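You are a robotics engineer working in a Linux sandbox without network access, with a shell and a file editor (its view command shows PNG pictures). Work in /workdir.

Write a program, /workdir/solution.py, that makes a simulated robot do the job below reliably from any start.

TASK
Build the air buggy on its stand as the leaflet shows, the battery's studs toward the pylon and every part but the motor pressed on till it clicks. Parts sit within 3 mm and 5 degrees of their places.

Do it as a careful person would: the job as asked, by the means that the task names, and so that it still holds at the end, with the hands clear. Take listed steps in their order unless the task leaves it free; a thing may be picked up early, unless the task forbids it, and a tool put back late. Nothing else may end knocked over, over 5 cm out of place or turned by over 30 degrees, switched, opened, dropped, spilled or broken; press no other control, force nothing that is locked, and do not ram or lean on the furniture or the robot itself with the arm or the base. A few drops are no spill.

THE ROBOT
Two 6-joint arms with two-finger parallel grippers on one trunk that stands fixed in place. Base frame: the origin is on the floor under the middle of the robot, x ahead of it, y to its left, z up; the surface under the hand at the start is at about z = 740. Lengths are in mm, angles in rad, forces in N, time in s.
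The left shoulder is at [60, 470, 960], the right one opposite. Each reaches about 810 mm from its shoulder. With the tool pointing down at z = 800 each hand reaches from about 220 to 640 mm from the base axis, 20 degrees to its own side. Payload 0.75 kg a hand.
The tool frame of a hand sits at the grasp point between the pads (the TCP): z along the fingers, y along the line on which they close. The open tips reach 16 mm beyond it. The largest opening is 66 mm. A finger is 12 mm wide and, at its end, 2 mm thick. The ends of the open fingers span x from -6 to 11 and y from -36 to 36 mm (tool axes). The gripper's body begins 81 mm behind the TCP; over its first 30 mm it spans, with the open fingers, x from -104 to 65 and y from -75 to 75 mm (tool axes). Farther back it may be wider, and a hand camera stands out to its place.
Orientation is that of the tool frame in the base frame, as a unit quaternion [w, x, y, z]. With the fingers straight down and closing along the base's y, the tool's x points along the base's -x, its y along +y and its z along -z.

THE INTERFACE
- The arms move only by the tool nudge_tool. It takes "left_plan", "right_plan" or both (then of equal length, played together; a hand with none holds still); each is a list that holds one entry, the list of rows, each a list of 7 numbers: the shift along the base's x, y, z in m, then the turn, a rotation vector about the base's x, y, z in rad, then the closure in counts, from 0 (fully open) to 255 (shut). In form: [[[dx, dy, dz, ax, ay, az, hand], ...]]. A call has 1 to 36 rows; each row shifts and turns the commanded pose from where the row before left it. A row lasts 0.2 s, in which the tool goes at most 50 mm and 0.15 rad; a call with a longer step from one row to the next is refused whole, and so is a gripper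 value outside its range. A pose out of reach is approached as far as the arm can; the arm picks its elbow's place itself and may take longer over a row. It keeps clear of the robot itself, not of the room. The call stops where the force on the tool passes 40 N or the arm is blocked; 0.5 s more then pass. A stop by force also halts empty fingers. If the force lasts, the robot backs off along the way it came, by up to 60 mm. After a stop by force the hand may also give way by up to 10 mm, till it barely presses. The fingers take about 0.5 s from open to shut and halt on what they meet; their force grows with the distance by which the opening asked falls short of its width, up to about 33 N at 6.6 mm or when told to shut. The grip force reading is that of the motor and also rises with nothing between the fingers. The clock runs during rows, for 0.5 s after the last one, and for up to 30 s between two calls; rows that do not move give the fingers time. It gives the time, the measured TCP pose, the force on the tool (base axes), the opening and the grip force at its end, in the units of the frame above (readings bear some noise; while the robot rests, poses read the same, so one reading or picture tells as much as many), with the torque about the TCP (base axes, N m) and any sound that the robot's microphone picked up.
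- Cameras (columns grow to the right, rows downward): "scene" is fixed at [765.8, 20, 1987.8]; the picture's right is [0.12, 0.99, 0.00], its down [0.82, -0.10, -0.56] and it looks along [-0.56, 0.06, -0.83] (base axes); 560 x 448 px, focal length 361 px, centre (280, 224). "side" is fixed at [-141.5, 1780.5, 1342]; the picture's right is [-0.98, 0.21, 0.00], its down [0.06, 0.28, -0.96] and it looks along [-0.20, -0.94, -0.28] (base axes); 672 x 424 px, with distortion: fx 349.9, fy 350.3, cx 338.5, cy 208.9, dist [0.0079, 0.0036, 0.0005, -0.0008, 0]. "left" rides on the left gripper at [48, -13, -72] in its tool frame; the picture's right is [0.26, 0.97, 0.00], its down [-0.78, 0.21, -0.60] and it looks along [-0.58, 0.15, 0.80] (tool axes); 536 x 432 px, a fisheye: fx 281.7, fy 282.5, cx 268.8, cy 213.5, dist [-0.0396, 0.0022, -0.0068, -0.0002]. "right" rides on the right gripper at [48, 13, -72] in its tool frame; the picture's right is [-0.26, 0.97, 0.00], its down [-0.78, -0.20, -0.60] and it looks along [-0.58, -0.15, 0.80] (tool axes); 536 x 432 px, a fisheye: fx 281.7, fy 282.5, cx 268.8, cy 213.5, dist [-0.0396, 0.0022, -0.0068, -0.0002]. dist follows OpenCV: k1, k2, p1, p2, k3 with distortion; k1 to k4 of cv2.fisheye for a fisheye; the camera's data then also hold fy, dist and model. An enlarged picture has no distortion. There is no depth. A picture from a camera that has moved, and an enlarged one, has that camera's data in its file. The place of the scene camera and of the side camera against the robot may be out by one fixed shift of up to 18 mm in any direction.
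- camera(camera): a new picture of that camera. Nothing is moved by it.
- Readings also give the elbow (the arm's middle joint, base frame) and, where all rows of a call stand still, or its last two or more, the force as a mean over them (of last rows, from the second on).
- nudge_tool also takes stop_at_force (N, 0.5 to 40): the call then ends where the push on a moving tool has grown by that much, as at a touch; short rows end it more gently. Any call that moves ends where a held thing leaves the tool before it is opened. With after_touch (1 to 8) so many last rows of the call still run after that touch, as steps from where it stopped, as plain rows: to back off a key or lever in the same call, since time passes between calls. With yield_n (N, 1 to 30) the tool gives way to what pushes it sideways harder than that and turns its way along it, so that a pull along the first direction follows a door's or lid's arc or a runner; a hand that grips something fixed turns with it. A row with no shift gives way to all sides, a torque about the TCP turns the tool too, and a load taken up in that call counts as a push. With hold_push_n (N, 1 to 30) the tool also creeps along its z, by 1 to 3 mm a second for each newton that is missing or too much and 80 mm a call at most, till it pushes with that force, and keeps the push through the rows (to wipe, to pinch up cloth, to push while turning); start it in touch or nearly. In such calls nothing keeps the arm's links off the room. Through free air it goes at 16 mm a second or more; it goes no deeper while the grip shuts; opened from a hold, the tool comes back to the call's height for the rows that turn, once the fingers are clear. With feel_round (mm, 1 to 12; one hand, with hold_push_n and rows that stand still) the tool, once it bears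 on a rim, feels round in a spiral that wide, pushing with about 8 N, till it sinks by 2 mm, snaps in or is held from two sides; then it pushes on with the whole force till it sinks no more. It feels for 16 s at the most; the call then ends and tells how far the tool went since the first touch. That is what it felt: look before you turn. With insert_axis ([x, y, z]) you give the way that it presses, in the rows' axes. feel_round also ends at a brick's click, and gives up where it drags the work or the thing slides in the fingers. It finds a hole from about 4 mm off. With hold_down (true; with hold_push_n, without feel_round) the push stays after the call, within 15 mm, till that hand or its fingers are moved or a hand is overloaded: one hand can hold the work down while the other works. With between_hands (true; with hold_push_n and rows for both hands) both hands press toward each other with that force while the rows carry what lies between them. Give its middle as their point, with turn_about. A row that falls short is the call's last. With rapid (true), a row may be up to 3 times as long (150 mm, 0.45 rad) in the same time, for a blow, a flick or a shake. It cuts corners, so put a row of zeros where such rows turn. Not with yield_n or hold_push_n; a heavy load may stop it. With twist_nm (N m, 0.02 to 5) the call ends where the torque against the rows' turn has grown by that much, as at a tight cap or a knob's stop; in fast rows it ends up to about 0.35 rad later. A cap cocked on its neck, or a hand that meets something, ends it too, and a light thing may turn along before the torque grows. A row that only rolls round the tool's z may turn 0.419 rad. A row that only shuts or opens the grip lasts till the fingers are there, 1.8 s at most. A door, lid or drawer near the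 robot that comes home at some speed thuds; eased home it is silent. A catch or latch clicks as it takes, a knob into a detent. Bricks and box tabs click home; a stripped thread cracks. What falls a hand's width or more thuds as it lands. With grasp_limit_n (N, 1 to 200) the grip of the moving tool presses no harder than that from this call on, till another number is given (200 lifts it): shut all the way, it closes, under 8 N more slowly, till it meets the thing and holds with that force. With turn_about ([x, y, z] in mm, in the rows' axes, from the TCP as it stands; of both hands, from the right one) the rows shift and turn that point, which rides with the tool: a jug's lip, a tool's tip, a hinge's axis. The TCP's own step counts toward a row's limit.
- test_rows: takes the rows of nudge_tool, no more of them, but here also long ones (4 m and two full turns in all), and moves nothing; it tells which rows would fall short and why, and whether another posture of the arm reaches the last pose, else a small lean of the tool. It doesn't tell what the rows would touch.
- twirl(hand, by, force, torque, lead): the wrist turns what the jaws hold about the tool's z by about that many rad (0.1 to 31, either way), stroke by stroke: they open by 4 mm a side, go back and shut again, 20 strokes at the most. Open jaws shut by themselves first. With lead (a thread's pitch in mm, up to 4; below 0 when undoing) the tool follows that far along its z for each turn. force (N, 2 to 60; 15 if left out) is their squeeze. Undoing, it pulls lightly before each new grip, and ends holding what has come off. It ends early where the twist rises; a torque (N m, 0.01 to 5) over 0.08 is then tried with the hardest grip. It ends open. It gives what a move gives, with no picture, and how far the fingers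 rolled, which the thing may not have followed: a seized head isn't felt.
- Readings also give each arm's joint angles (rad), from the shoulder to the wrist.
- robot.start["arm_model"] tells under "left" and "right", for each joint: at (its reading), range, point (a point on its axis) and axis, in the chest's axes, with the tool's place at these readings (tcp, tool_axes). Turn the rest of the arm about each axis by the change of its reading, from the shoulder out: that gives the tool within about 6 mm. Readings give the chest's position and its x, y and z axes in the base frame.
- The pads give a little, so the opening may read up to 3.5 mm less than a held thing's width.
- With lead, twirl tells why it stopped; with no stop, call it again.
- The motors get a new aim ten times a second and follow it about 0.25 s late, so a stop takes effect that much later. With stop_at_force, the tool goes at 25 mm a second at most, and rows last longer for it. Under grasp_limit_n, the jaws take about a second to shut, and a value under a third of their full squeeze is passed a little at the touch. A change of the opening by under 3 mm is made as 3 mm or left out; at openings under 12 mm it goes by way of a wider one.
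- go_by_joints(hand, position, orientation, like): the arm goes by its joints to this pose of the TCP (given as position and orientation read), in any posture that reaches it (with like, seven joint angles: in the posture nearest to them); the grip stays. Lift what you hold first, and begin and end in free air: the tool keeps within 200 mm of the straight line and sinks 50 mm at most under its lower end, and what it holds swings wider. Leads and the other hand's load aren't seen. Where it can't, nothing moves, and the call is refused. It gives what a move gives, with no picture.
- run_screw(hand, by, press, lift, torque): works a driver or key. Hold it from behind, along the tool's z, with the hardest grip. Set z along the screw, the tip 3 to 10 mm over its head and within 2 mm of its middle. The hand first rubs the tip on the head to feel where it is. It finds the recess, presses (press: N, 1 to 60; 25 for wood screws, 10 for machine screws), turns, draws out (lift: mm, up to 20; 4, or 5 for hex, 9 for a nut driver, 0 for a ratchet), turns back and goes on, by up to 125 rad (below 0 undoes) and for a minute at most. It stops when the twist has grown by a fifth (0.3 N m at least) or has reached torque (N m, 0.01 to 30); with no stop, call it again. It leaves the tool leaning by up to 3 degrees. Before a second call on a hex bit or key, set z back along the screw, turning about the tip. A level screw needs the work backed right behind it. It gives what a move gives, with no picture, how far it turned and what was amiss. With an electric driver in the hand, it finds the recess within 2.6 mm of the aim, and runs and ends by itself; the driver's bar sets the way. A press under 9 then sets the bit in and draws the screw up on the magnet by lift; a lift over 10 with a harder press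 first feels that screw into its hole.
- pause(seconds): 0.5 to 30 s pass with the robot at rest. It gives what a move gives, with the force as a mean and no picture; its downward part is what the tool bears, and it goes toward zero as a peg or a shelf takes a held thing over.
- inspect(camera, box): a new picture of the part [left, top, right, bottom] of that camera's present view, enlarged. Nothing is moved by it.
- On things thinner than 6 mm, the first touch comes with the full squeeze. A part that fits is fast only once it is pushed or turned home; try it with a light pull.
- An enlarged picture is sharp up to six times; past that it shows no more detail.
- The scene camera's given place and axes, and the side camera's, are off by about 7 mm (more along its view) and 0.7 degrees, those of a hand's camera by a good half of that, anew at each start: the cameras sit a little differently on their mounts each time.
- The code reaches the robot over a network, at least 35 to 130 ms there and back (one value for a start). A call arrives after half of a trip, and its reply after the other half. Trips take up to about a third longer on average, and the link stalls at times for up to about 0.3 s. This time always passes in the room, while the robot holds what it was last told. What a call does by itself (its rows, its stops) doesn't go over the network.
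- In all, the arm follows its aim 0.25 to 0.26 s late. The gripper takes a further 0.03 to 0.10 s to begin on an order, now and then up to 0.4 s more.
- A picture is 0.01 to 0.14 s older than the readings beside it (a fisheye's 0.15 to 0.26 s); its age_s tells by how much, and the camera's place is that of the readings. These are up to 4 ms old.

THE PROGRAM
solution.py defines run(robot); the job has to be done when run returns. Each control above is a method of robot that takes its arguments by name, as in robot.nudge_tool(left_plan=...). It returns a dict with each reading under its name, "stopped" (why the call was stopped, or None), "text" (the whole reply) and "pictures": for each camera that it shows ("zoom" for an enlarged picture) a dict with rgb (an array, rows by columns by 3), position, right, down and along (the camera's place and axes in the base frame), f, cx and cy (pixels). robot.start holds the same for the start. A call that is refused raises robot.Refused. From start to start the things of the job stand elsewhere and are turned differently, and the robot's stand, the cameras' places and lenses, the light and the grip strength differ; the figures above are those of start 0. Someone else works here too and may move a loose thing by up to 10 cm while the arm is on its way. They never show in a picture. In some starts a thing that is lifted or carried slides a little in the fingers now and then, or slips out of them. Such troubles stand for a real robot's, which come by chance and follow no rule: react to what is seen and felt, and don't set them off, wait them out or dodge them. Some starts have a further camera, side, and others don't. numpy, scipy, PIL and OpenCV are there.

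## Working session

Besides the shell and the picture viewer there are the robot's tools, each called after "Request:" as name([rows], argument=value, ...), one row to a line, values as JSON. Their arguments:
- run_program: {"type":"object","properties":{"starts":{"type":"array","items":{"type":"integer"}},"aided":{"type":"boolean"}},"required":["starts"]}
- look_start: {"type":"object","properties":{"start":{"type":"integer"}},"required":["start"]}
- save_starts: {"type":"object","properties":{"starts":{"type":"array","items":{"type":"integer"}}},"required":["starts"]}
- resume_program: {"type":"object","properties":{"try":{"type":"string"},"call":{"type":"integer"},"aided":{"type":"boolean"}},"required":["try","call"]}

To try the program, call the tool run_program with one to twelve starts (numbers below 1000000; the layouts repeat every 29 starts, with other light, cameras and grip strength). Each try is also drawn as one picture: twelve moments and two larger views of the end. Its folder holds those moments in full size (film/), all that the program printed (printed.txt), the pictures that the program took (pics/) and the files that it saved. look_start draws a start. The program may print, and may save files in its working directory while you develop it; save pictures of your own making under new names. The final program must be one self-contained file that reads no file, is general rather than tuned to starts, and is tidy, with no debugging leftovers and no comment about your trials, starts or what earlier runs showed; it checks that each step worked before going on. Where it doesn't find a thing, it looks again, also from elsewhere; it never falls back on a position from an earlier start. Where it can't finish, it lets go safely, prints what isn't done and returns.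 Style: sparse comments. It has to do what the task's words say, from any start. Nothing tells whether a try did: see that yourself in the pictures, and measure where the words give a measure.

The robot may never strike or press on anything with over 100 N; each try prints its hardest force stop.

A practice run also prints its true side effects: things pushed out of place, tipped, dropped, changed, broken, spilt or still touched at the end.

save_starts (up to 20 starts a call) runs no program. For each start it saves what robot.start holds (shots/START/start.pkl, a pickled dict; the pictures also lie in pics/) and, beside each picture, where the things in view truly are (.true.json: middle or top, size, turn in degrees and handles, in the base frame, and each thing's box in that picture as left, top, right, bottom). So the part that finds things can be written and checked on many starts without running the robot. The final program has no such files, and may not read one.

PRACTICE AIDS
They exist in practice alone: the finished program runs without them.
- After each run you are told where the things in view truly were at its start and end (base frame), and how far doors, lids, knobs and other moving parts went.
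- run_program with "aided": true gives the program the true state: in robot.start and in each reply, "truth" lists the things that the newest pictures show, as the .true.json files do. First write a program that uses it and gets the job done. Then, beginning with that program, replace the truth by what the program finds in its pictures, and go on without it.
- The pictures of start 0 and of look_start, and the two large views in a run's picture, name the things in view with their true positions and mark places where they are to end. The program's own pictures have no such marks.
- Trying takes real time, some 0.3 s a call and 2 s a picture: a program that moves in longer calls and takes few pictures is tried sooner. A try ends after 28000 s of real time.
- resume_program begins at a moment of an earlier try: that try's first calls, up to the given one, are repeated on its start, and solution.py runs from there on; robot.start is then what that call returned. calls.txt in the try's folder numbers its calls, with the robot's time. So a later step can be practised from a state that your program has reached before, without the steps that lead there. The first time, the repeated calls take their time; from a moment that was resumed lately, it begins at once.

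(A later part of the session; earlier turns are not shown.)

```bash
cd /workdir; cat dev/h_job.py
```

```text
# ---------------------------------------------------------------- handling the parts

def alike(a, b, shift, tilt):
    step = gap(a, b)
    return size(step[:3]) < shift and size(step[3:]) < tilt * DEG


class Builder(Bench):

    def seats(self, kind):
        taken = [part.at[:3, 3] for part in self.mounted if part.kind is kind]
        return [seat for seat in kind.seats if all(size(seat[:3, 3] - t) > 10 for t in taken)]

    def free_spots(self, spots, radius):
        room = Shape([lathe([(radius, 0), (radius, 30)], sides=12, plain=True)])
        return [s for s in carry(self.stand, spots) if clearance([(room, pose(s))], self.things(), 15) >= 15]

    def clearings(self, kind):
        """A few free spots on the mat, those within both arms' reach first."""
        spots = self.free_spots(corners((-115, -90), range(-150, 200, 25), [MAT]), kind.shape.radius)
        return sorted(spots, key=lambda s: max(size(s - arm.base) for arm in self.arms))[:5:2]

    def steadying(self, arm, kind, seat):
        """How the arm can hold the work: by the board, in line with a wheel's push, or else by the cab."""
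        if kind is WHEEL:
            line = (inverse(self.stand) @ seat)[1, 3]
            spots = self.free_spots(corners((-125, -95, 100), line + np.arange(-90, 91, 30), [MAT]), 5)
            costs = ((carry(inverse(self.stand), spots)[:, 1] - line) / 45) ** 2
        else:
            spots, costs = [carry(self.chassis, BEACON.seats[0][:3, 3])], [0]
        return Bearing(arm, spots, costs, self.floor, self.obstacles())

    def plan(self, kind, holder, onward=True):
        """The part, and the first move on its way to a seat; or None.

        Where no chain of grips leads there, or none is asked for, the part is to be let go as nearly upright as can be.
        """
        parts = [self.held[holder]] if holder else [part for part in self.loose if part.kind is kind]
        starts = [holder.tool @ p.at if holder else p.at for p in parts]
        held = holder and (holder, inverse(parts[0].at), holder.width + 1, (max(0, size(parts[0].slid) - 4) / 1.2) ** 2 + 30 * (parts[0].jams > 1))
        helpers = {}

        def hindrance(arm, tool, width, start, seat):
            way = 0 if seat is None else seat[:3, :3] @ kind.way
            if seat is not None and min(abs(width - site[2]) for site in kind.sites) > 2:
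                return np.inf
            least = (0.8 if seat is None else 0.1) - 0.8 * bool(holder)
            cost = crowding(tool, width + (7 if seat is None else 2.5), self.obstacles(parts[start]), least, way)
            cost += 4 * sum(name == arm.name and alike(tool, failed, 12, 20) for name, failed in self.shunned)
            if seat is not None and kind.steady and np.isfinite(cost):
                cost += (max(0, abs(np.cross(tool[:3, 3] - arm.base, way)[2]) - 460) / 22) ** 2
                key = arm, round(seat[1, 3])
                if key not in helpers:
                    helpers[key] = self.steadying(arm.partner, kind, seat)
                cost += helpers[key].beside(balls(arm, tool, width + 8))[0]
            return cost

        seats, spots, best = [self.chassis @ seat for seat in self.seats(kind)], self.clearings(kind), (np.inf, None)
        stable = [r for r in rests(kind) if np.abs(kind.twins[:, :3, :3] @ r[2, :3]).max() > 0.95
                  and (kind not in (SWITCH, BEACON) or abs(r[2, 2]) < 0.5)]
        for lying, enough in (([], 11), ([r for r in stable if uprightness(kind, r) > 0.95], 30), (stable, np.inf)) if onward else ():
            stops = [raised(yaw @ rest, spot) for spot in spots for rest in lying for yaw in YAWS[::2]]
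            best = min(best, first_move(self.arms, kind, grips(kind, lying is stable), starts, stops, seats, np.zeros(len(seats)),
                                        self.floor, hindrance, held), key=lambda o: o[0])
            if best[0] < enough:
                note('plan', kind.name, float(best[0]))  #dev
                return parts[best[1][0]], *best[1][1:5], 'seat' if best[1][5] else 'rest'
        leaning = grounded(kind, tumbles(kind)[:700, :3, :3])
        tolls = np.tile([20 * np.arccos(min(uprightness(kind, at), 1)) for at in leaning], len(spots[:2]))
        _, move = first_move(self.arms, kind, grips(kind, True), starts, [], [raised(at, spot) for spot in spots[:2] for at in leaning], tolls,
                             self.floor, lambda *hold: hindrance(*hold[:4], None), held)
        return move and (parts[move[0]], *move[1:5], 'fall')

    # ------------------------------------------------------------ looking

    def refit(self, picture, kind, at, doubt, screens, still=False):
        """The part's pose as the picture shows it near the given one, or None."""
        if not picture:
            return None
        guesses = at @ turns(Y, 36)[np.arange(-6, 6)] if kind is PROPELLER else at
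        fit = Fit(picture, kind.shape, screens, least=2 * kind.shape.radius)
        score, found = best_fit(fit, guesses, doubt, 4 if kind is PROPELLER else 24, 0.6, still)
        note('part', kind.name, score, gap(at, found) / [1, 1, 1, DEG, DEG, DEG])  #dev
        return found if score > 0.48 else None

    def see_loose(self, arm, part):
        """Brings the part's pose up to date, and tells whether it lay about as thought."""
        before, picture, screens = part.at, arm.photograph(part.points(), 10), self.things(part) + self.hands()
        at = self.refit(picture, part.kind, before, spread((3, 3, 1.5), (2.2, 2.2, 4)), screens)
        if at is None:
            self.lose(part)
        part.at = at
        if part.kind is WHEEL:
            part.read_hub(picture, at, screens)
        return alike(before, part.at, 6, 8)

    def see_held(self, arm):
        """Brings the held part's pose up to date, and tells whether it lay about as thought."""
        part = self.held[arm]
        picture, before = arm.photograph(carry(arm.tool, part.points()), 9), part.at
        pivot = lever(arm.tool @ pose(PAD), carry(arm.tool, before[:3, 3]))
        doubt = pivot @ spread((2, 0.5, 2), (1.5, 6, 1.5)) @ pivot.T
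        screens = [(a.fingers(False), a.tool) for a in self.arms] + self.things()
        at = self.refit(picture, part.kind, arm.tool @ before, doubt, screens, part.seen) if arm.width > 3 else None
        if at is None:
            part.unseen += 1
            raise Trouble(f'the {part.kind.name} is not in the fingers as it should be')
        part.at, part.seen, part.unseen = inverse(arm.tool) @ at, True, 0
        part.slid = part.slid + carry(part.at @ inverse(before), PAD) - PAD
        if part.kind is WHEEL:
            part.read_hub(picture, at, screens)
        return alike(before, part.at, 2.5, 4)

    def see_buggy(self, arm, near):
        points = carry(self.chassis, self.buggy.at)
        picture = arm.photograph(points[size(points - near) < 85], 3)
        doubt = spread((2, 2, 0.7), (0.7, 0.5, 1.5))
        score, at = best_fit(Fit(picture, self.buggy, self.hands()), self.chassis, doubt, 12, 0.42) if picture else (0, None)
        note('buggy', score, picture and gap(self.stand, at) / [1, 1, 1, DEG, DEG, DEG])  #dev
        self.in_doubt = score < 0.34
        if self.in_doubt:
            raise Trouble('the buggy is not where it was')
        self.chassis = at

    def check_seat(self, arm, part, rest):
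        """Makes sure that the part sits in its place on the rest of the buggy, now that the hand is off it."""
        kind, middle = part.kind, carry(self.chassis, part.middle())
        for viewer in itertools.chain([arm], self.views(middle, 215, 3)):
            with contextlib.suppress(Trouble):
                self.see_buggy(viewer, middle)
                place = self.chassis @ part.at
                picture = viewer.photograph(carry(self.chassis, part.points()), 9)
                at = self.refit(picture, kind, place, spread(1.5, 2.5), [(rest, self.chassis), *self.hands()])
                if at is not None and size(gap(at, place)[:3]) < 2.5 and size((at - place)[:3, :3] @ kind.way) < 6 * DEG:
                    return
        self.mounted.remove(part)
        self.buggy, self.lost_at = rest, middle
        raise Trouble(f'the {kind.name} does not sit in its place')

    # ------------------------------------------------------------ taking and setting down

    def way_out(self, kind, at):
        """The direction in which a part in this pose comes free of the buggy."""
        for seat in self.seats(kind):
            off = inverse(self.chassis @ seat) @ at
            if size(off[:3, 3] + kind.way * kind.travel / 2) < kind.travel / 2 + 2 and off[:3, :3] @ kind.way @ kind.way > 0.9:
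                return -(self.chassis @ seat)[:3, :3] @ kind.way
        ways = [Z, *(unit(yaw[:3, 0] + rise * Z) for rise in (1, 0.15) for yaw in YAWS[::3])]
        rooms = [sum(max(0, clearance([(kind.shape, raised(at, d * way))], [(self.buggy, self.chassis)], 1.5)) for d in (4, 8, 12, 16, 24))
                 for way in ways]
        return ways[np.argmax(np.array(rooms) > max(rooms) - 1.6)]

    def pick(self, part, arm, tool, width):
        grip = inverse(part.at) @ tool
        self.park(arm.partner)
        arm.grip(width + 24)
        self.travel(arm, raised(tool, 40 * retreat(tool)))
        if not self.see_loose(arm, part):
            return
        arm.grip(width + 8)
        tool = part.at @ grip
        arm.slide(raised(tool, 14 * retreat(tool)))
        arm.settle(raised(tool, 14 * retreat(tool)), across=1.2, along=3, way=retreat(tool))
        arm.slide(raised(tool, 1.5 * retreat(tool)), 3)
        arm.settle(tool, across=0.7, along=0.8, tries=7)
        arm.grip(0)
        note('shut', arm.width, width, arm.miss(tool, PAD) / [1, 1, 1, DEG, DEG, DEG])  #dev
        if abs(arm.width + 1.3 - width) > 2.7:
            part.sure = False
            arm.grip(max(width, arm.width) + 8)
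            raise Trouble(f'the fingers missed the {part.kind.name}')
        self.loose.remove(part)
        free = raised(arm.tool, 14 * self.way_out(part.kind, part.at))
        part.at, self.held[arm] = inverse(arm.tool) @ part.at, part
        part.slid, part.seen, part.unseen, part.jams = np.zeros(3), False, 0, 0
        arm.slide(free, 3)
        arm.slide(raised(free, 12 * Z))
        self.see_held(arm)

    def let_go(self, arm, way=0):
        self.held[arm] = None
        arm.grip(arm.width + 6.5)
        self.withdraw(arm, way)

    def withdraw(self, arm, way=0):
        clear = raised(arm.tool, 12 * retreat(arm.tool, way))
        arm.slide(clear, 4)
        arm.slide(raised(clear, 28 * retreat(clear)))

    def set_down(self, arm, place, steady):
        """Sets the held part on the mat. One that may fall over, or that wasn't recognised, has to be found afresh."""
        part = self.held[arm]
        self.park(arm.partner)
        self.travel(arm, raised(place @ inverse(part.at), (14 if steady else 35) * Z))
        if steady and not self.see_held(arm):
            return
        goal = place @ inverse(part.at)
        if steady:
            arm.slide(raised(goal, 2.5 * Z), 3)
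            arm.settle(raised(goal, -0.8 * Z), across=2, along=0.5, tries=4)
        else:
            arm.lower(goal)
        note('down', arm.miss(goal, PAD) / [1, 1, 1, DEG, DEG, DEG], arm.force)  #dev
        part.at = raised(place, (arm.tool @ part.at - place)[:3, 3] * [1, 1, 0])
        if steady:
            self.loose.append(part)
        else:
            self.lost_at = part.middle()
        self.let_go(arm)

    def drag(self, part):
        """Draws a part that no grip can get at into the open, with the shut fingertips on top of it."""
        shape, others = part.kind.shape, self.things(part)
        grid = part.middle() + corners(*[np.arange(-24, 25, 4)] * 2, np.arange(30, -30, -0.5))
        inside = (shape.distance(carry(inverse(part.at), grid)) < 0).reshape(169, -1)
        tops = grid.reshape(169, -1, 3)[np.arange(169), inside.argmax(1)][inside.any(1)]
        tops = [top for top in tops if top[2] > np.median(tops[:, 2]) - 1]
        rooms = [min(12, *(self.room_at(top + height * Z, part) - height / 3 for height in (5, 15, 25, 40))) for top in tops]
        tops = [tops[k] for k in np.argsort(size(tops - part.middle()) / 3 - rooms)[:4]]

        def openness(step):
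            rooms = [clearance([(shape, raised(part.at, s * step + Z))], others, 25) for s in (0.2, 0.5, 1)]
            there = part.middle() + step
            return rooms[2] + 10 * min(0.5, *rooms) - min(size(there - arm.base) for arm in self.arms) / 30 - abs(self.level(there) - self.level(tops[0]))

        step = max((40 * yaw[:3, 0] for yaw in YAWS), key=openness)
        options = [(*Bearing(arm, tops, np.arange(len(tops)) / 2, self.floor, self.obstacles(part)).beside(
            balls(arm.partner, arm.partner.home, OPEN)), arm) for arm in self.arms]
        _, tool, arm = min(options, key=lambda o: o[0])
        note('drag', part.kind.name, step, tool is not None and tool[:3, 3] - part.middle())  #dev
        self.park(arm.partner)
        self.steady(arm, tool, 4)
        pull = 3
        for _ in range(24):
            before = arm.tool
            left = step[:2] - (before - tool)[:2, 3]
            if size(left) < 5:
                break
            arm.bear(np.r_[pull * unit(left), -3], TIP, tool)
            pull = np.clip(pull + 1 - size((arm.tool - before)[:2, 3]) / 3, 2, 10)
            note('dragging', (arm.tool - tool)[:3, 3], arm.force)  #dev
        self.loose.remove(part)
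        self.lost_at = part.middle() + step
        self.lift_off(arm)

    # ------------------------------------------------------------ pressing on

    def steady(self, arm, tool, force):
        """Bears down with the shut fingertips on what lies under them at the tool pose."""
        if tool is None:
            raise Trouble(f'the {arm.name} hand has no room to hold the work')
        arm.grip(0)
        other = balls(arm.partner, arm.partner.tool, arm.partner.width)
        above = [raised(tool, 6 * Z + back * retreat(tool)) for back in (25, 15, 6)]
        self.travel(arm, max(above, key=lambda t: min(8, apart(balls(arm, t, 0), other))))
        arm.slide(raised(tool, 6 * Z), 5)
        arm.settle(raised(tool, 3 * Z), TIP, across=1, along=1.5)
        arm.settle(raised(tool, -1 * Z), TIP, across=2, along=1, tries=2)
        for share in (0.3, 1):
            arm.bear(-share * force * Z, TIP, tool)
        note('steady', arm.name, np.arccos(-tool[2, 2]) / DEG, arm.miss(tool, TIP) / [1, 1, 1, DEG, DEG, DEG], arm.force)  #dev

    def lift_off(self, arm):
        arm.bear(0 * Z, TIP, arm.tool)
        self.withdraw(arm)

    def aim(self, arm, seat, short=0):
        """The tool pose that has the held part so many mm short of the seat."""
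        part = self.held[arm]
        return self.chassis @ seat @ pose(-short * part.kind.way) @ inverse(part.at)

    def push_home(self, arm, seat):
        """Creeps into the lead-in and then presses harder and harder. Tells whether the part went home."""
        part, kind, clicks = self.held[arm], self.held[arm].kind, arm.clicks
        way, goal, depths = (self.chassis @ seat)[:3, :3] @ kind.way, self.aim(arm, seat), kind.shape.points @ kind.way
        nose, tail = carry(part.at, np.outer((depths.max(), depths.min()), kind.way))
        # Beyond the stand's ends, a push from above leans toward its middle, so that the buggy doesn't tip.
        lean = 0 if kind.steady or abs(seat[1, 3]) < 45 else -0.22 * np.sign(seat[1, 3]) * self.chassis[:3, 1]

        def short():
            return arm.miss(goal, nose)[:3] @ way

        def state():  #dev
            miss = arm.miss(goal, nose)  #dev
            return miss[:3] @ way, miss[:3] - (miss[:3] @ way) * way, miss[3:] / DEG, arm.force  #dev

        stalls = 0
        try:
            for _ in range(40):
                before, aside = short(), size(np.cross(arm.miss(goal, nose)[:3], way))
                if stalls >= (4 if before < kind.travel + 1.5 else 9) or before < (1 if kind is MOTOR else kind.travel - 3):
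                    break
                waiting = aside > 0.6 and kind.travel < before < kind.travel + 2
                arm.correct(raised(goal, -way * (before - (0.2 if waiting else 1.5 + 0.3 * stalls))), nose, way, 1)
                note('in', *state())  #dev
                stalls = stalls + 1 if before - short() < 0.3 and not waiting else 0
            if short() > kind.travel + 1.5:
                return False
            for force in (2, 3) if kind is MOTOR else (4, 7, 10, 13, 16, 18, 20, 22, 25, 28):
                if kind is WHEEL:
                    # A wheel's push is kept from lifting the chassis, and turns with it as far as the stand lets it.
                    down = np.clip(0.12 * force - 1.2 * arm.miss(goal, nose)[2], 0, 6)
                    yaw = 2 * DEG * np.sign(seat[0, 3] * seat[1, 3]) + gap(self.chassis, self.stand)[5]
                    arm.bear(force * way - down * Z, tail, shifted(goal, np.r_[0, 0, 0, yaw * Z] * (short() < kind.travel - 2)))
                else:
                    arm.bear(force * (way + lean), tail, goal)
                note('bear', force, *state())  #dev
                if arm.clicks > clicks or short() < -9 or short() > 3.5 and force > 15:
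                    break
        except Stopped:
            pass
        with contextlib.suppress(Stopped):
            arm.bear(0 * way, nose, goal)
        note('seated', arm.clicks - clicks, *state())  #dev
        return short() < 1.5 if kind is MOTOR else arm.clicks > clicks

    def mount(self, arm, place):
        part, kind, helper = self.held[arm], self.held[arm].kind, arm.partner
        seat, way = inverse(self.chassis) @ place, place[:3, :3] @ kind.way
        self.park(helper)
        self.travel(arm, raised(self.aim(arm, seat, kind.travel + (18 if kind in (CAB, CLAMP) else 9)), 6 * Z * (kind.way[2] == 0)))
        self.see_buggy(arm, place[:3, 3])
        if not self.see_held(arm):
            return
        arm.slide(self.aim(arm, seat, kind.travel + 4.5), 3)
        if kind.steady:
            self.steady(helper, self.steadying(helper, kind, place).beside(balls(arm, self.aim(arm, seat), arm.width + 8))[1], kind.steady)
        self.see_buggy(arm, place[:3, 3])
        home, rest = self.see_held(arm) and self.push_home(arm, seat), self.buggy
        if home:
            part.at = seat
            self.mounted.append(part)
            self.buggy = joined([(CHASSIS.shape, pose())] + [p.body() for p in self.mounted])
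            self.let_go(arm, way)
        else:
            part.sure, part.jams, short = False, part.jams + 1, arm.miss(self.aim(arm, seat), PAD)[:3] @ way
            arm.slide(raised(arm.tool, way * (short - kind.travel - 9)), 2)
            if part.fallen and kind in (BATTERY, BUMPER) and short < 1.5:
                # These look much the same upside down, and then go in without a click.
                part.at, part.sure = part.at @ pose(kind.shape.middle, turn(Y * np.pi)) @ pose(-kind.shape.middle), True
        if kind.steady:
            self.lift_off(helper)
        if not home:
            raise Trouble(f'the {kind.name} did not go home')
        self.check_seat(arm, part, rest)

    # ------------------------------------------------------------ the job

    def recover(self):
        """Brings both hands clear after a mishap, and finds out what they still hold."""
        for arm in self.arms:
            with contextlib.suppress(Trouble):
                arm.bear(0 * Z, TIP, arm.tool)
                if self.held[arm] and arm.width < 3:
                    self.held[arm], self.lost_at = None, arm.tool[:3, 3]
                if clearance([(shape, arm.tool @ at) for shape, at in [(arm.fingers(), pose()), *self.load(arm)]], self.obstacles(), 8) < 8:
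                    if self.held[arm]:
                        arm.slide(raised(arm.tool, 14 * self.way_out(self.held[arm].kind, arm.tool @ self.held[arm].at)), 3)
                    self.withdraw(arm)

    def take_stock(self, kind):
        """Clears up what is in doubt before a part of the kind is picked."""
        if self.lost_at is not None or not any(part.kind is kind for part in self.loose):
            self.review()
            self.search(self.stand[:3, 3] if self.lost_at is None else self.lost_at)
            self.lost_at = None
        for part in [part for part in self.loose if part.kind is kind and not part.sure]:
            if not self.examine(part):
                self.lose(part)

    def step(self, kind):
        """Takes a part one move further. Tells whether there is one to move."""
        holder = next((arm for arm in self.arms if self.held[arm]), None)
        if self.in_doubt:
            self.review()
        if not holder:
            self.take_stock(kind)
            if not any(part.kind is kind for part in self.loose):
                return False
        move = self.plan(kind, holder, not holder or self.held[holder].unseen < 2)
        if not move:
            if holder:
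                raise Trouble(f'there is no way to put the {kind.name} down')
            self.drag(next(part for part in self.loose if part.kind is kind))
            return True
        part, arm, tool, width, place, end = move
        note('do', arm.name[0] + ('P' if not holder else end[0].upper()) + str(round(np.arccos(-(place @ inverse(part.at) if holder else tool)[2, 2]) / DEG)))  #dev
        attempt = arm.name, place @ inverse(part.at) if holder else tool
        try:
            if not holder:
                self.pick(part, arm, tool, width)
            elif end == 'seat':
                self.mount(arm, place)
            else:
                self.set_down(arm, place, end == 'rest')
        except Trouble:
            self.shunned.append(attempt)
            raise
        return True

    def fit(self, kind):
        count, mishaps = len(self.mounted), 0
        for _ in range(60):
            try:
                if not self.step(kind):
                    break
            except Trouble as trouble:
                note('TROUBLE', trouble)  #dev
                mishaps += 1
                self.recover()
                if mishaps > 9 and len(self.mounted) == count:
                    raise
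            if len(self.mounted) > count:
                return
        raise Trouble(f'the {kind.name} ' + ('is not to be seen' if kind in self.missing() else 'does not get to its place'))

    def prepare(self):
        if self.stand is not None: return  #dev
        for arm in self.arms:
            arm.jump(arm.home)
        self.calibrate()
        for a in self.arms: note(a.name, a.offsets * 1e3, a.base, a.mount[:3, 3], a.sag * 1e3)  #dev
        note(self.chassis[:3, 3], turn_of(self.chassis[:3, :3]) / DEG)  #dev
        self.survey()
        note('missing', [k.name for k in self.missing()])  #dev
        if self.missing():
            self.search(self.stand[:3, 3])

    def finish(self):
        for arm in self.arms * 2:
            with contextlib.suppress(Trouble):
                move = self.held[arm] and self.plan(self.held[arm].kind, arm, False)
                if move:
                    self.set_down(arm, move[4], False)
                self.park(arm)


def run(robot):
    builder = Builder(robot)
    try:
        builder.prepare()
        for kind in LEAFLET:
            if builder.mounted and LEAFLET.count(kind) == sum(p.kind is kind for p in builder.mounted): continue  #dev
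            checkpoint(builder, kind.name)  #dev
            builder.fit(kind)
        note('DONE')  #dev
    except Trouble as trouble:
        note('GAVE UP', trouble)  #dev
        print(f'Stopped because {trouble}. Not fitted:', ', '.join(kind.name for kind in LEAFLET[len(builder.mounted):]))
    builder.finish()
```

```bash
cd /workdir; cat lg2; ./lg2 039_start52 | tail -120 | cut -c1-170; ls runs/039_start52
```

```text
#!/bin/bash
# lg2 RUN [from] [to] [hide]
awk -v a=${2:-0} -v b=${3:-99999} '{n=substr($1,2)+0} n>=a&&n<=b' runs/$1*/log.txt | grep -v -E "chain|${4:-zzzz}" | sed -E 's/np.float64//g; s/ +/ /g; s/\[ /[/g; s/ \]/]/g' | cut -c1-${W:-125}
[965 p51 40s] in 10.57 [0.44 0.33 -0.] [-0.05 -0.35 0.26] [-1.3 -0.3 0.3]
[966 p51 41s] in 10.55 [-0.33 1.26 0.] [0.22 -0.13 0.06] [-0.3 -0.4 1.8]
[967 p51 42s] in 9.63 [-0.24 -0.16 0.] [-0.12 0.05 -0.04] [-0.4 -1.3 4.4]
[968 p51 42s] in 9.63 [-0.24 -0.16 0.] [-0.12 0.05 -0.04] [0.5 -0.1 5.4]
[969 p51 43s] in 9.51 [-0.29 -0.18 0.] [-0.16 0.07 -0.03] [0.7 -0.1 5.9]
[970 p51 44s] in 9.50 [-0.22 -0.14 0.] [-0.03 0.15 0.06] [-0.7 -2.6 8.5]
[971 p51 44s] in 9.42 [-0.25 -0.13 0.] [-0.21 0.01 0.07] [-2.9 -3.8 9.2]
[972 p51 45s] bear 4 9.42 [-0.25 -0.13 0.] [-0.21 0.01 0.07] [0.7 -0.7 9.2]
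[973 p51 46s] bear 7 5.45 [0.84 0.58 -0.] [-0.21 -0.26 0.22] [3. 3.1 2.8]
[974 p51 47s] bear 10 0.09 [1.68 0.41 -0.] [-0.14 -0.26 0.73] [4.1 3.8 8.4]
[975 p51 47s] bear 13 -0.24 [1.56 0.46 -0.] [-0.06 -0.22 0.65] [0.5 0. 17.6]
[976 p51 48s] bear 16 -0.31 [1.53 0.34 -0.] [-0.11 -0.17 0.64] [0.2 0.7 20.]
[977 p51 49s] bear 18 -0.33 [1.4 0.3 -0.] [-0.13 -0.11 0.63] [1.8 1.1 24.]
[978 p51 50s] bear 20 -0.43 [1.29 0.2 -0.] [-0.17 -0.06 0.63] [2.3 1.1 27.7]
[979 p51 50s] bear 22 -0.47 [1.13 0.16 -0.] [-0.25 0.05 0.63] [-1.7 -1.5 26.7]
[980 p51 51s] bear 25 -0.47 [1.13 0.16 -0.] [-0.25 0.05 0.63] [-2.7 -1.8 27.7]
[981 p51 52s] bear 28 -1.17 [1.32 0.55 -0.] [-0.25 0.05 0.54] [3.2 2.3 32.3]
[982 p51 53s] seated 0 -0.36 [1.45 0.37 -0.] [-0.24 0.03 0.63] [1.6 1.5 0.1]
[986 p51 58s] TROUBLE the bumper did not go home
[988 p51 60s] plan bumper 18.92
[988 p51 60s] do rR0
[993 p53 67s] part bumper 0.80 [0.37 -0.12 -0.2 1.28 0.18 0.34]
[999 p53 71s] down [-1.18 -1.93 0.33 -0.42 0.24 0.05] [2. 3.6 7.1]
[1002 p53 73s] plan bumper 12.47
[1002 p53 73s] do lP40
[1009 p54 81s] part bumper 0.91 [-0.4 0.48 0.01 0.02 -0.19 -0.25]
[1021 p54 86s] shut 12.90 14.00 [0.04 -0.32 0.74 -0.14 -0.27 0.19]
[1025 p55 89s] part bumper 0.85 [-0.1 0.35 0.16 0.46 -0.45 -0.36]
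[1025 p55 90s] plan bumper 11.30
[1025 p55 90s] do lR49
[1029 p57 97s] part bumper 0.73 [0.06 -0.33 -0.38 -0.52 -0.11 -0.]
[1035 p57 101s] down [-0.25 0.58 0.21 0.43 -0.15 0.42] [0.7 -0.7 2.3]
[1038 p57 103s] plan bumper 3.42
[1038 p57 103s] do rP60
[1046 p58 112s] part bumper 0.69 [-0.98 0.66 0.12 0.65 0.07 -0.28]
[1059 p58 117s] shut 12.90 14.00 [0.24 0.17 -0.1 0.16 -0.16 0.16]
[1063 p59 120s] part bumper 0.78 [-0.02 0.31 -0.15 -0.95 0.17 0.12]
[1063 p59 120s] plan bumper 0.84
[1063 p59 120s] do rS29
[1068 p60 129s] buggy 0.81 [0.52 0.65 0.31 -0.21 -0.22 0.5]
[1070 p62 130s] part bumper 0.84 [0.06 -0. 0.3 -0.01 0.39 0.33]
[1080 p62 140s] steady left 30.00 [-2.86 0.45 3.08 0.41 0.22 0.02] [-0.8 2.1 26.]
[1082 p63 142s] buggy 0.83 [0.63 0.64 0.02 -0.18 -0.17 0.54]
[1084 p65 144s] part bumper 0.83 [-0. -0.02 0.04 0.03 0.08 0.32]
[1085 p65 145s] in 13.56 [1.28 -0.81 0.01] [0.01 -0.31 -0.17] [3.7 2.7 -1.2]
[1086 p65 146s] in 11.76 [0.22 -0.19 0.] [0.07 0.02 -0.05] [8.8 5.5 -1.9]
[1087 p65 146s] in 10.86 [0.24 0.29 -0.] [0.18 0.09 0.12] [8.1 5.4 -1.]
[1088 p65 147s] in 9.29 [-0. -0.36 0.] [-0.33 0.03 0.46] [7.1 5.5 -1.7]
[1089 p65 148s] in 7.38 [0.69 0.29 0.] [-0.43 -0.03 0.21] [9.2 6. -2.1]
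[1090 p65 149s] in 7.21 [0.68 0.28 0.] [-0.07 0.28 -0.16] [-5.6 -4.4 0.6]
[1091 p65 150s] in 7.64 [0.09 -0.13 0.] [-0.31 0.21 0.16] [-6.5 -4.8 1.6]
[1092 p65 151s] in 5.60 [-0.13 0.02 -0.] [-0.11 -0.03 0.21] [-5.1 -3.5 0.6]
[1093 p65 152s] bear 4 2.74 [0.68 0.63 -0.] [-0.4 -0.35 0.01] [-3. -2.3 1.8]
[1094 p65 153s] bear 7 0.46 [0.68 0.44 -0.] [-0.63 -0.32 0.18] [7.6 4.1 8.9]
[1095 p65 153s] bear 10 0.31 [0.88 0.44 0.] [-0.7 -0.51 0.1] [-3.1 -1.9 12.7]
[1096 p65 154s] bear 13 0.20 [0.88 0.44 0.] [-0.7 -0.52 0.1] [3.7 0.7 14.8]
[1097 p65 155s] TEXT heard: snap
[1097 p65 155s] bear 16 -0.88 [0.92 0.49 0.] [-0.67 -0.77 0.11] [-2.2 -1.8 18.6]
[1098 p65 156s] seated 1 -0.69 [0.99 0.48 0.] [-0.64 -0.72 0.23] [2.4 1.4 0.6]
[1106 p66 166s] buggy 0.84 [0.11 0.57 -0.04 -0.24 -0.17 0.12]
[1108 p67 167s] part bumper 0.90 [-0.17 0.02 -0.19 0.49 0.68 0.49]
[1108 p67 167s] CHECKPOINT 1108 pylon
[1108 p67 168s] plan pylon 0.16
[1108 p67 168s] do rP20
[1115 p68 174s] part pylon 0.82 [-0.22 1.09 0.87 -0.24 -0.02 0.03]
[1123 p68 177s] shut 24.80 25.80 [-0.52 -1.14 -0.61 -0.15 0.14 0.]
[1127 p69 180s] part pylon 0.73 [0.52 0.15 0.53 -0.05 0.28 0.14]
[1127 p69 180s] plan pylon 0.05
[1127 p69 180s] do rS20
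[1128 p69 182s] DROP pylon [100.16 -136.91 98.14]
[1129 p69 182s] TEXT heard: thud
[1133 p69 184s] TROUBLE the pylon is not in the fingers as it should be
[1140 p70 187s] review 0.78 [-0.1 0.57 -0.22 -0.11 -0.1 0.17]
[1146 p73 190s] try pylon 0 24 0.15 [615.27 -161.02 739.77] [-0. -0.01 1.] 0.19 0.03
[1146 p76 191s] try pylon 1 96 0.39 [603.68 -156.71 755.91] [0.04 -0.75 0.66] 0.20 -10.48
[1152 p79 195s] try pylon 0 24 0.24 [610.43 -163.55 745.82] [0.24 0.01 0.97] 0.14 -3.62
[1152 p82 195s] try pylon 1 96 0.18 [606.34 -154.54 792.81] [0.01 0.01 -1.] 0.17 0.10
[1158 p85 199s] try pylon 0 24 0.16 [613.52 -178.34 739.31] [-0.02 -0.05 1.] 0.31 1.03
[1158 p88 199s] try pylon 1 96 0.17 [609.27 -155.15 792.64] [0. -0.01 -1.] 0.32 0.23
[1160 p91 201s] try pylon 0 24 0.15 [409.92 -36.7 762.85] [0. -0.02 1.] 0.00 2.05
[1160 p94 202s] try pylon 1 96 0.08 [393.69 -34.28 770.03] [-0.1 0.11 0.99] 0.00 -3.49
[1160 p97 216s] try pylon 2 4494 0.21 [423.97 -73.11 808.41] [-0.31 0.78 0.54] 0.00 -35.11
[1166 p100 222s] try pylon 0 24 0.15 [613.4 -161.9 739.36] [0.03 0.01 1.] 0.24 0.69
[1166 p103 223s] try pylon 1 96 0.35 [634.36 -122.48 751.62] [-0.97 -0.03 -0.23] 0.51 13.15
[1176 p106 228s] try pylon 0 24 0.16 [615.25 -154.04 740.13] [-0. -0.02 1.] 0.14 -0.27
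[1176 p109 229s] try pylon 1 96 0.32 [643.51 -154.97 752.87] [0.12 -0.98 -0.14] 0.17 10.87
[1182 p112 232s] try pylon 0 24 0.21 [595.12 -193.55 739.45] [0.03 0.06 1.] 0.36 1.07
[1182 p115 233s] try pylon 1 96 0.13 [593.88 -170.78 793.19] [0.01 -0. -1.] 0.46 -0.26
[1211 p118 247s] try pylon 0 24 0.15 [717.97 77.24 739.71] [0. 0. 1.] 0.04 0.05
[1211 p121 248s] try pylon 1 96 0.28 [719.69 84.2 793.52] [0.05 -0.01 -1.] 0.03 -0.06
[1224 p124 257s] try pylon 0 24 0.33 [574.43 -133.28 740.9] [0.14 0.03 0.99] 1.12 0.44
[1224 p127 257s] try pylon 1 96 0.43 [630.27 -117.28 753.82] [-0.99 0.06 0.1] 1.17 -3.72
[1226 p130 258s] try pylon 0 24 0.41 [623.54 -173.01 742.15] [0.14 -0.05 0.99] 3.14 -0.65
[1226 p133 259s] try pylon 1 96 0.60 [630.55 -169.07 791.84] [-0.15 0. -0.99] 2.13 2.29
[1301 p136 297s] try pylon 0 24 0.16 [615.26 -159.43 739.77] [-0. -0.01 1.] 0.14 0.04
[1301 p139 297s] try pylon 1 96 0.48 [605.91 -152.14 749.64] [-0.21 -0.97 0.09] 0.22 4.12
[1307 p142 302s] try pylon 0 24 0.16 [617.01 -174.96 740.06] [-0. -0.03 1.] 0.27 -0.11
[1307 p145 302s] try pylon 1 96 0.30 [603.7 -168.26 746.51] [0. -0.98 0.21] 0.26 0.12
[1313 p148 306s] try pylon 0 24 0.19 [617.07 -156.12 740.02] [-0.03 -0.01 1.] 0.15 0.15
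[1313 p151 306s] try pylon 1 96 0.25 [644.31 -165.86 752.22] [-0.28 -0.96 0.08] 0.19 2.39
[1323 p154 312s] try pylon 0 24 0.18 [634.97 -150.2 741.35] [-0. -0.04 1.] 0.30 -1.32
[1323 p157 312s] try pylon 1 96 0.22 [615.77 -159.28 793.07] [0.02 -0.04 -1.] 0.09 0.39
[1330 p160 317s] try pylon 0 24 0.16 [604.15 -150.07 741.29] [-0.08 0.01 1.] 12.76 -0.66
[1330 p163 317s] try pylon 1 96 0.16 [609.8 -101.45 754.7] [-0.12 -0.7 0.7] 0.00 -8.89
[1332 p166 319s] try pylon 0 24 0.12 [421.2 -8.98 763.62] [0.01 0. 1.] 0.00 1.20
[1332 p169 320s] try pylon 1 96 0.26 [422.53 1.29 766.96] [0.18 -0.17 0.97] 0.00 0.78
[1332 p172 338s] try pylon 2 5992 0.39 [442.98 -27.22 792.38] [0.55 0.82 0.11] 0.00 -12.64
[1338 p175 344s] try pylon 0 24 0.18 [613.04 -156.21 739.97] [-0.01 -0.06 1.] 0.05 0.27
[1338 p178 345s] try pylon 1 96 0.31 [596.57 -154.79 746.61] [-0.09 -0.98 0.19] 0.16 1.20
[1347 p181 352s] try pylon 0 24 0.24 [618.49 -144.21 736.77] [-0.02 -0.5 0.87] 12.20 6.62
[1347 p184 352s] try pylon 1 96 0.29 [604.6 -157.8 756.8] [0.08 -0.69 0.72] 0.18 -11.42
[1356 p187 359s] try pylon 0 24 0.22 [614.04 -158.56 740.18] [0.01 0. 1.] 0.05 -0.30
[1356 p190 359s] try pylon 1 96 0.52 [617.34 -156.61 794.59] [0.07 0.3 -0.95] 0.00 0.32
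[1358 p193 361s] try pylon 0 24 0.29 [422.55 -93.69 764.8] [-0.01 -0.01 1.] 0.00 0.09
[1358 p196 362s] try pylon 1 96 0.28 [421.76 -93.24 764.87] [0.02 0.01 1.] 0.00 0.12
[1358 p199 375s] try pylon 2 5992 0.46 [442.16 -97.19 829.41] [0.08 -0.98 -0.19] 0.00 -38.83
[1385 p202 394s] try pylon 0 24 0.22 [618.22 -155.45 739.58] [0.01 0.01 1.] 0.13 0.32
[1385 p205 395s] try pylon 1 96 0.34 [611.79 -161.9 749.38] [0.06 -0.87 0.49] 0.09 -2.97
[1385 p208 400s] try pylon 2 1498 0.33 [443.35 -94.81 867.95] [-0.88 -0.16 -0.44] 0.20 -66.30
[1398 p208 409s] GAVE UP the pylon is not to be seen
calls.txt
ck1108.pkl
ck905.pkl
f000.jpg
f001.jpg
f002.jpg
f003.jpg
f004.jpg
f005.jpg
f006.jpg
f007.jpg
f008.jpg
f009.jpg
f010.jpg
f011.jpg
f012.jpg
f013.jpg
f014.jpg
f015.jpg
f016.jpg
f017.jpg
f018.jpg
f019.jpg
f020.jpg
f021.jpg
f022.jpg
f023.jpg
f024.jpg
f025.jpg
f026.jpg
f027.jpg
f028.jpg
f029.jpg
f030.jpg
f031.jpg
f032.jpg
f033.jpg
f034.jpg
f035.jpg
f036.jpg
f037.jpg
f038.jpg
f039.jpg
f040.jpg
f041.jpg
f042.jpg
f043.jpg
f044.jpg
f045.jpg
f046.jpg
f047.jpg
f048.jpg
f049.jpg
f050.jpg
f051.jpg
f052.jpg
f053.jpg
f054.jpg
f055.jpg
f056.jpg
f057.jpg
f058.jpg
f059.jpg
f060.jpg
f061.jpg
f062.jpg
f063.jpg
f064.jpg
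f065.jpg
f066.jpg
f067.jpg
f068.jpg
f069.jpg
f070.jpg
f071.jpg
f072.jpg
f073.jpg
f074.jpg
f075.jpg
f076.jpg
f077.jpg
f078.jpg
f079.jpg
f080.jpg
f081.jpg
f082.jpg
f083.jpg
f084.jpg
f085.jpg
f086.jpg
f087.jpg
f088.jpg
f089.jpg
f090.jpg
f091.jpg
f092.jpg
f093.jpg
f094.jpg
f095.jpg
f096.jpg
f097.jpg
f098.jpg
f099.jpg
f100.jpg
f101.jpg
f102.jpg
f103.jpg
f104.jpg
f105.jpg
f106.jpg
f107.jpg
f108.jpg
f109.jpg
f110.jpg
f111.jpg
f112.jpg
f113.jpg
f114.jpg
f115.jpg
f116.jpg
f117.jpg
f118.jpg
f119.jpg
f120.jpg
f121.jpg
f122.jpg
f123.jpg
f124.jpg
f125.jpg
f126.jpg
f127.jpg
f128.jpg
f129.jpg
f130.jpg
f131.jpg
f132.jpg
f133.jpg
f134.jpg
f135.jpg
f136.jpg
f137.jpg
f138.jpg
f139.jpg
f140.jpg
f141.jpg
f142.jpg
f143.jpg
f144.jpg
f145.jpg
f146.jpg
f147.jpg
f148.jpg
f149.jpg
f150.jpg
f151.jpg
f152.jpg
f153.jpg
f154.jpg
f155.jpg
f156.jpg
f157.jpg
f158.jpg
f159.jpg
f160.jpg
f161.jpg
f162.jpg
f163.jpg
f164.jpg
f165.jpg
f166.jpg
f167.jpg
f168.jpg
f169.jpg
f170.jpg
f171.jpg
f172.jpg
f173.jpg
f174.jpg
f175.jpg
f176.jpg
f177.jpg
f178.jpg
f179.jpg
f180.jpg
f181.jpg
f182.jpg
f183.jpg
f184.jpg
f185.jpg
f186.jpg
f187.jpg
f188.jpg
f189.jpg
f190.jpg
f191.jpg
f192.jpg
f193.jpg
f194.jpg
f195.jpg
f196.jpg
f197.jpg
f198.jpg
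f199.jpg
f200.jpg
f201.jpg
f202.jpg
f203.jpg
f204.jpg
f205.jpg
f206.jpg
f207.jpg
film
film.png
log.txt
pics
printed.txt
solution.py
trace.pkl
```

```bash
cd /workdir; cat sheet.py; python sheet.py 039_start52 4 300 70 71 73 76 135 138 186 189
```

```text
import sys,glob
from PIL import Image
# sheet.py run cols size idx...   (idx: n or a-b, or a file name)
d=sorted(glob.glob(f'/workdir/runs/{sys.argv[1]}*'))[0]; cols=int(sys.argv[2]); sz=int(sys.argv[3]); F=[]
for a in sys.argv[4:]:
    if a[0].isdigit() and '.' not in a:
        lo,hi=(a.split('-')*2)[:2]; F+=[f'{d}/f{i:03d}.jpg' for i in range(int(lo),int(hi)+1)]
    else: F+=sorted(glob.glob(f'{d}/{a}'))
ims=[Image.open(f).convert('RGB') for f in F if glob.glob(f)]; ims=[i.resize((sz,int(sz*i.height/i.width)),Image.LANCZOS) for i in ims]; h=max(i.height for i in ims)
M=Image.new('RGB',(sz*cols,h*((len(ims)+cols-1)//cols)))
for k,i in enumerate(ims): M.paste(i,((k%cols)*sz,(k//cols)*h))
M.save('/workdir/pics/a.png')
```

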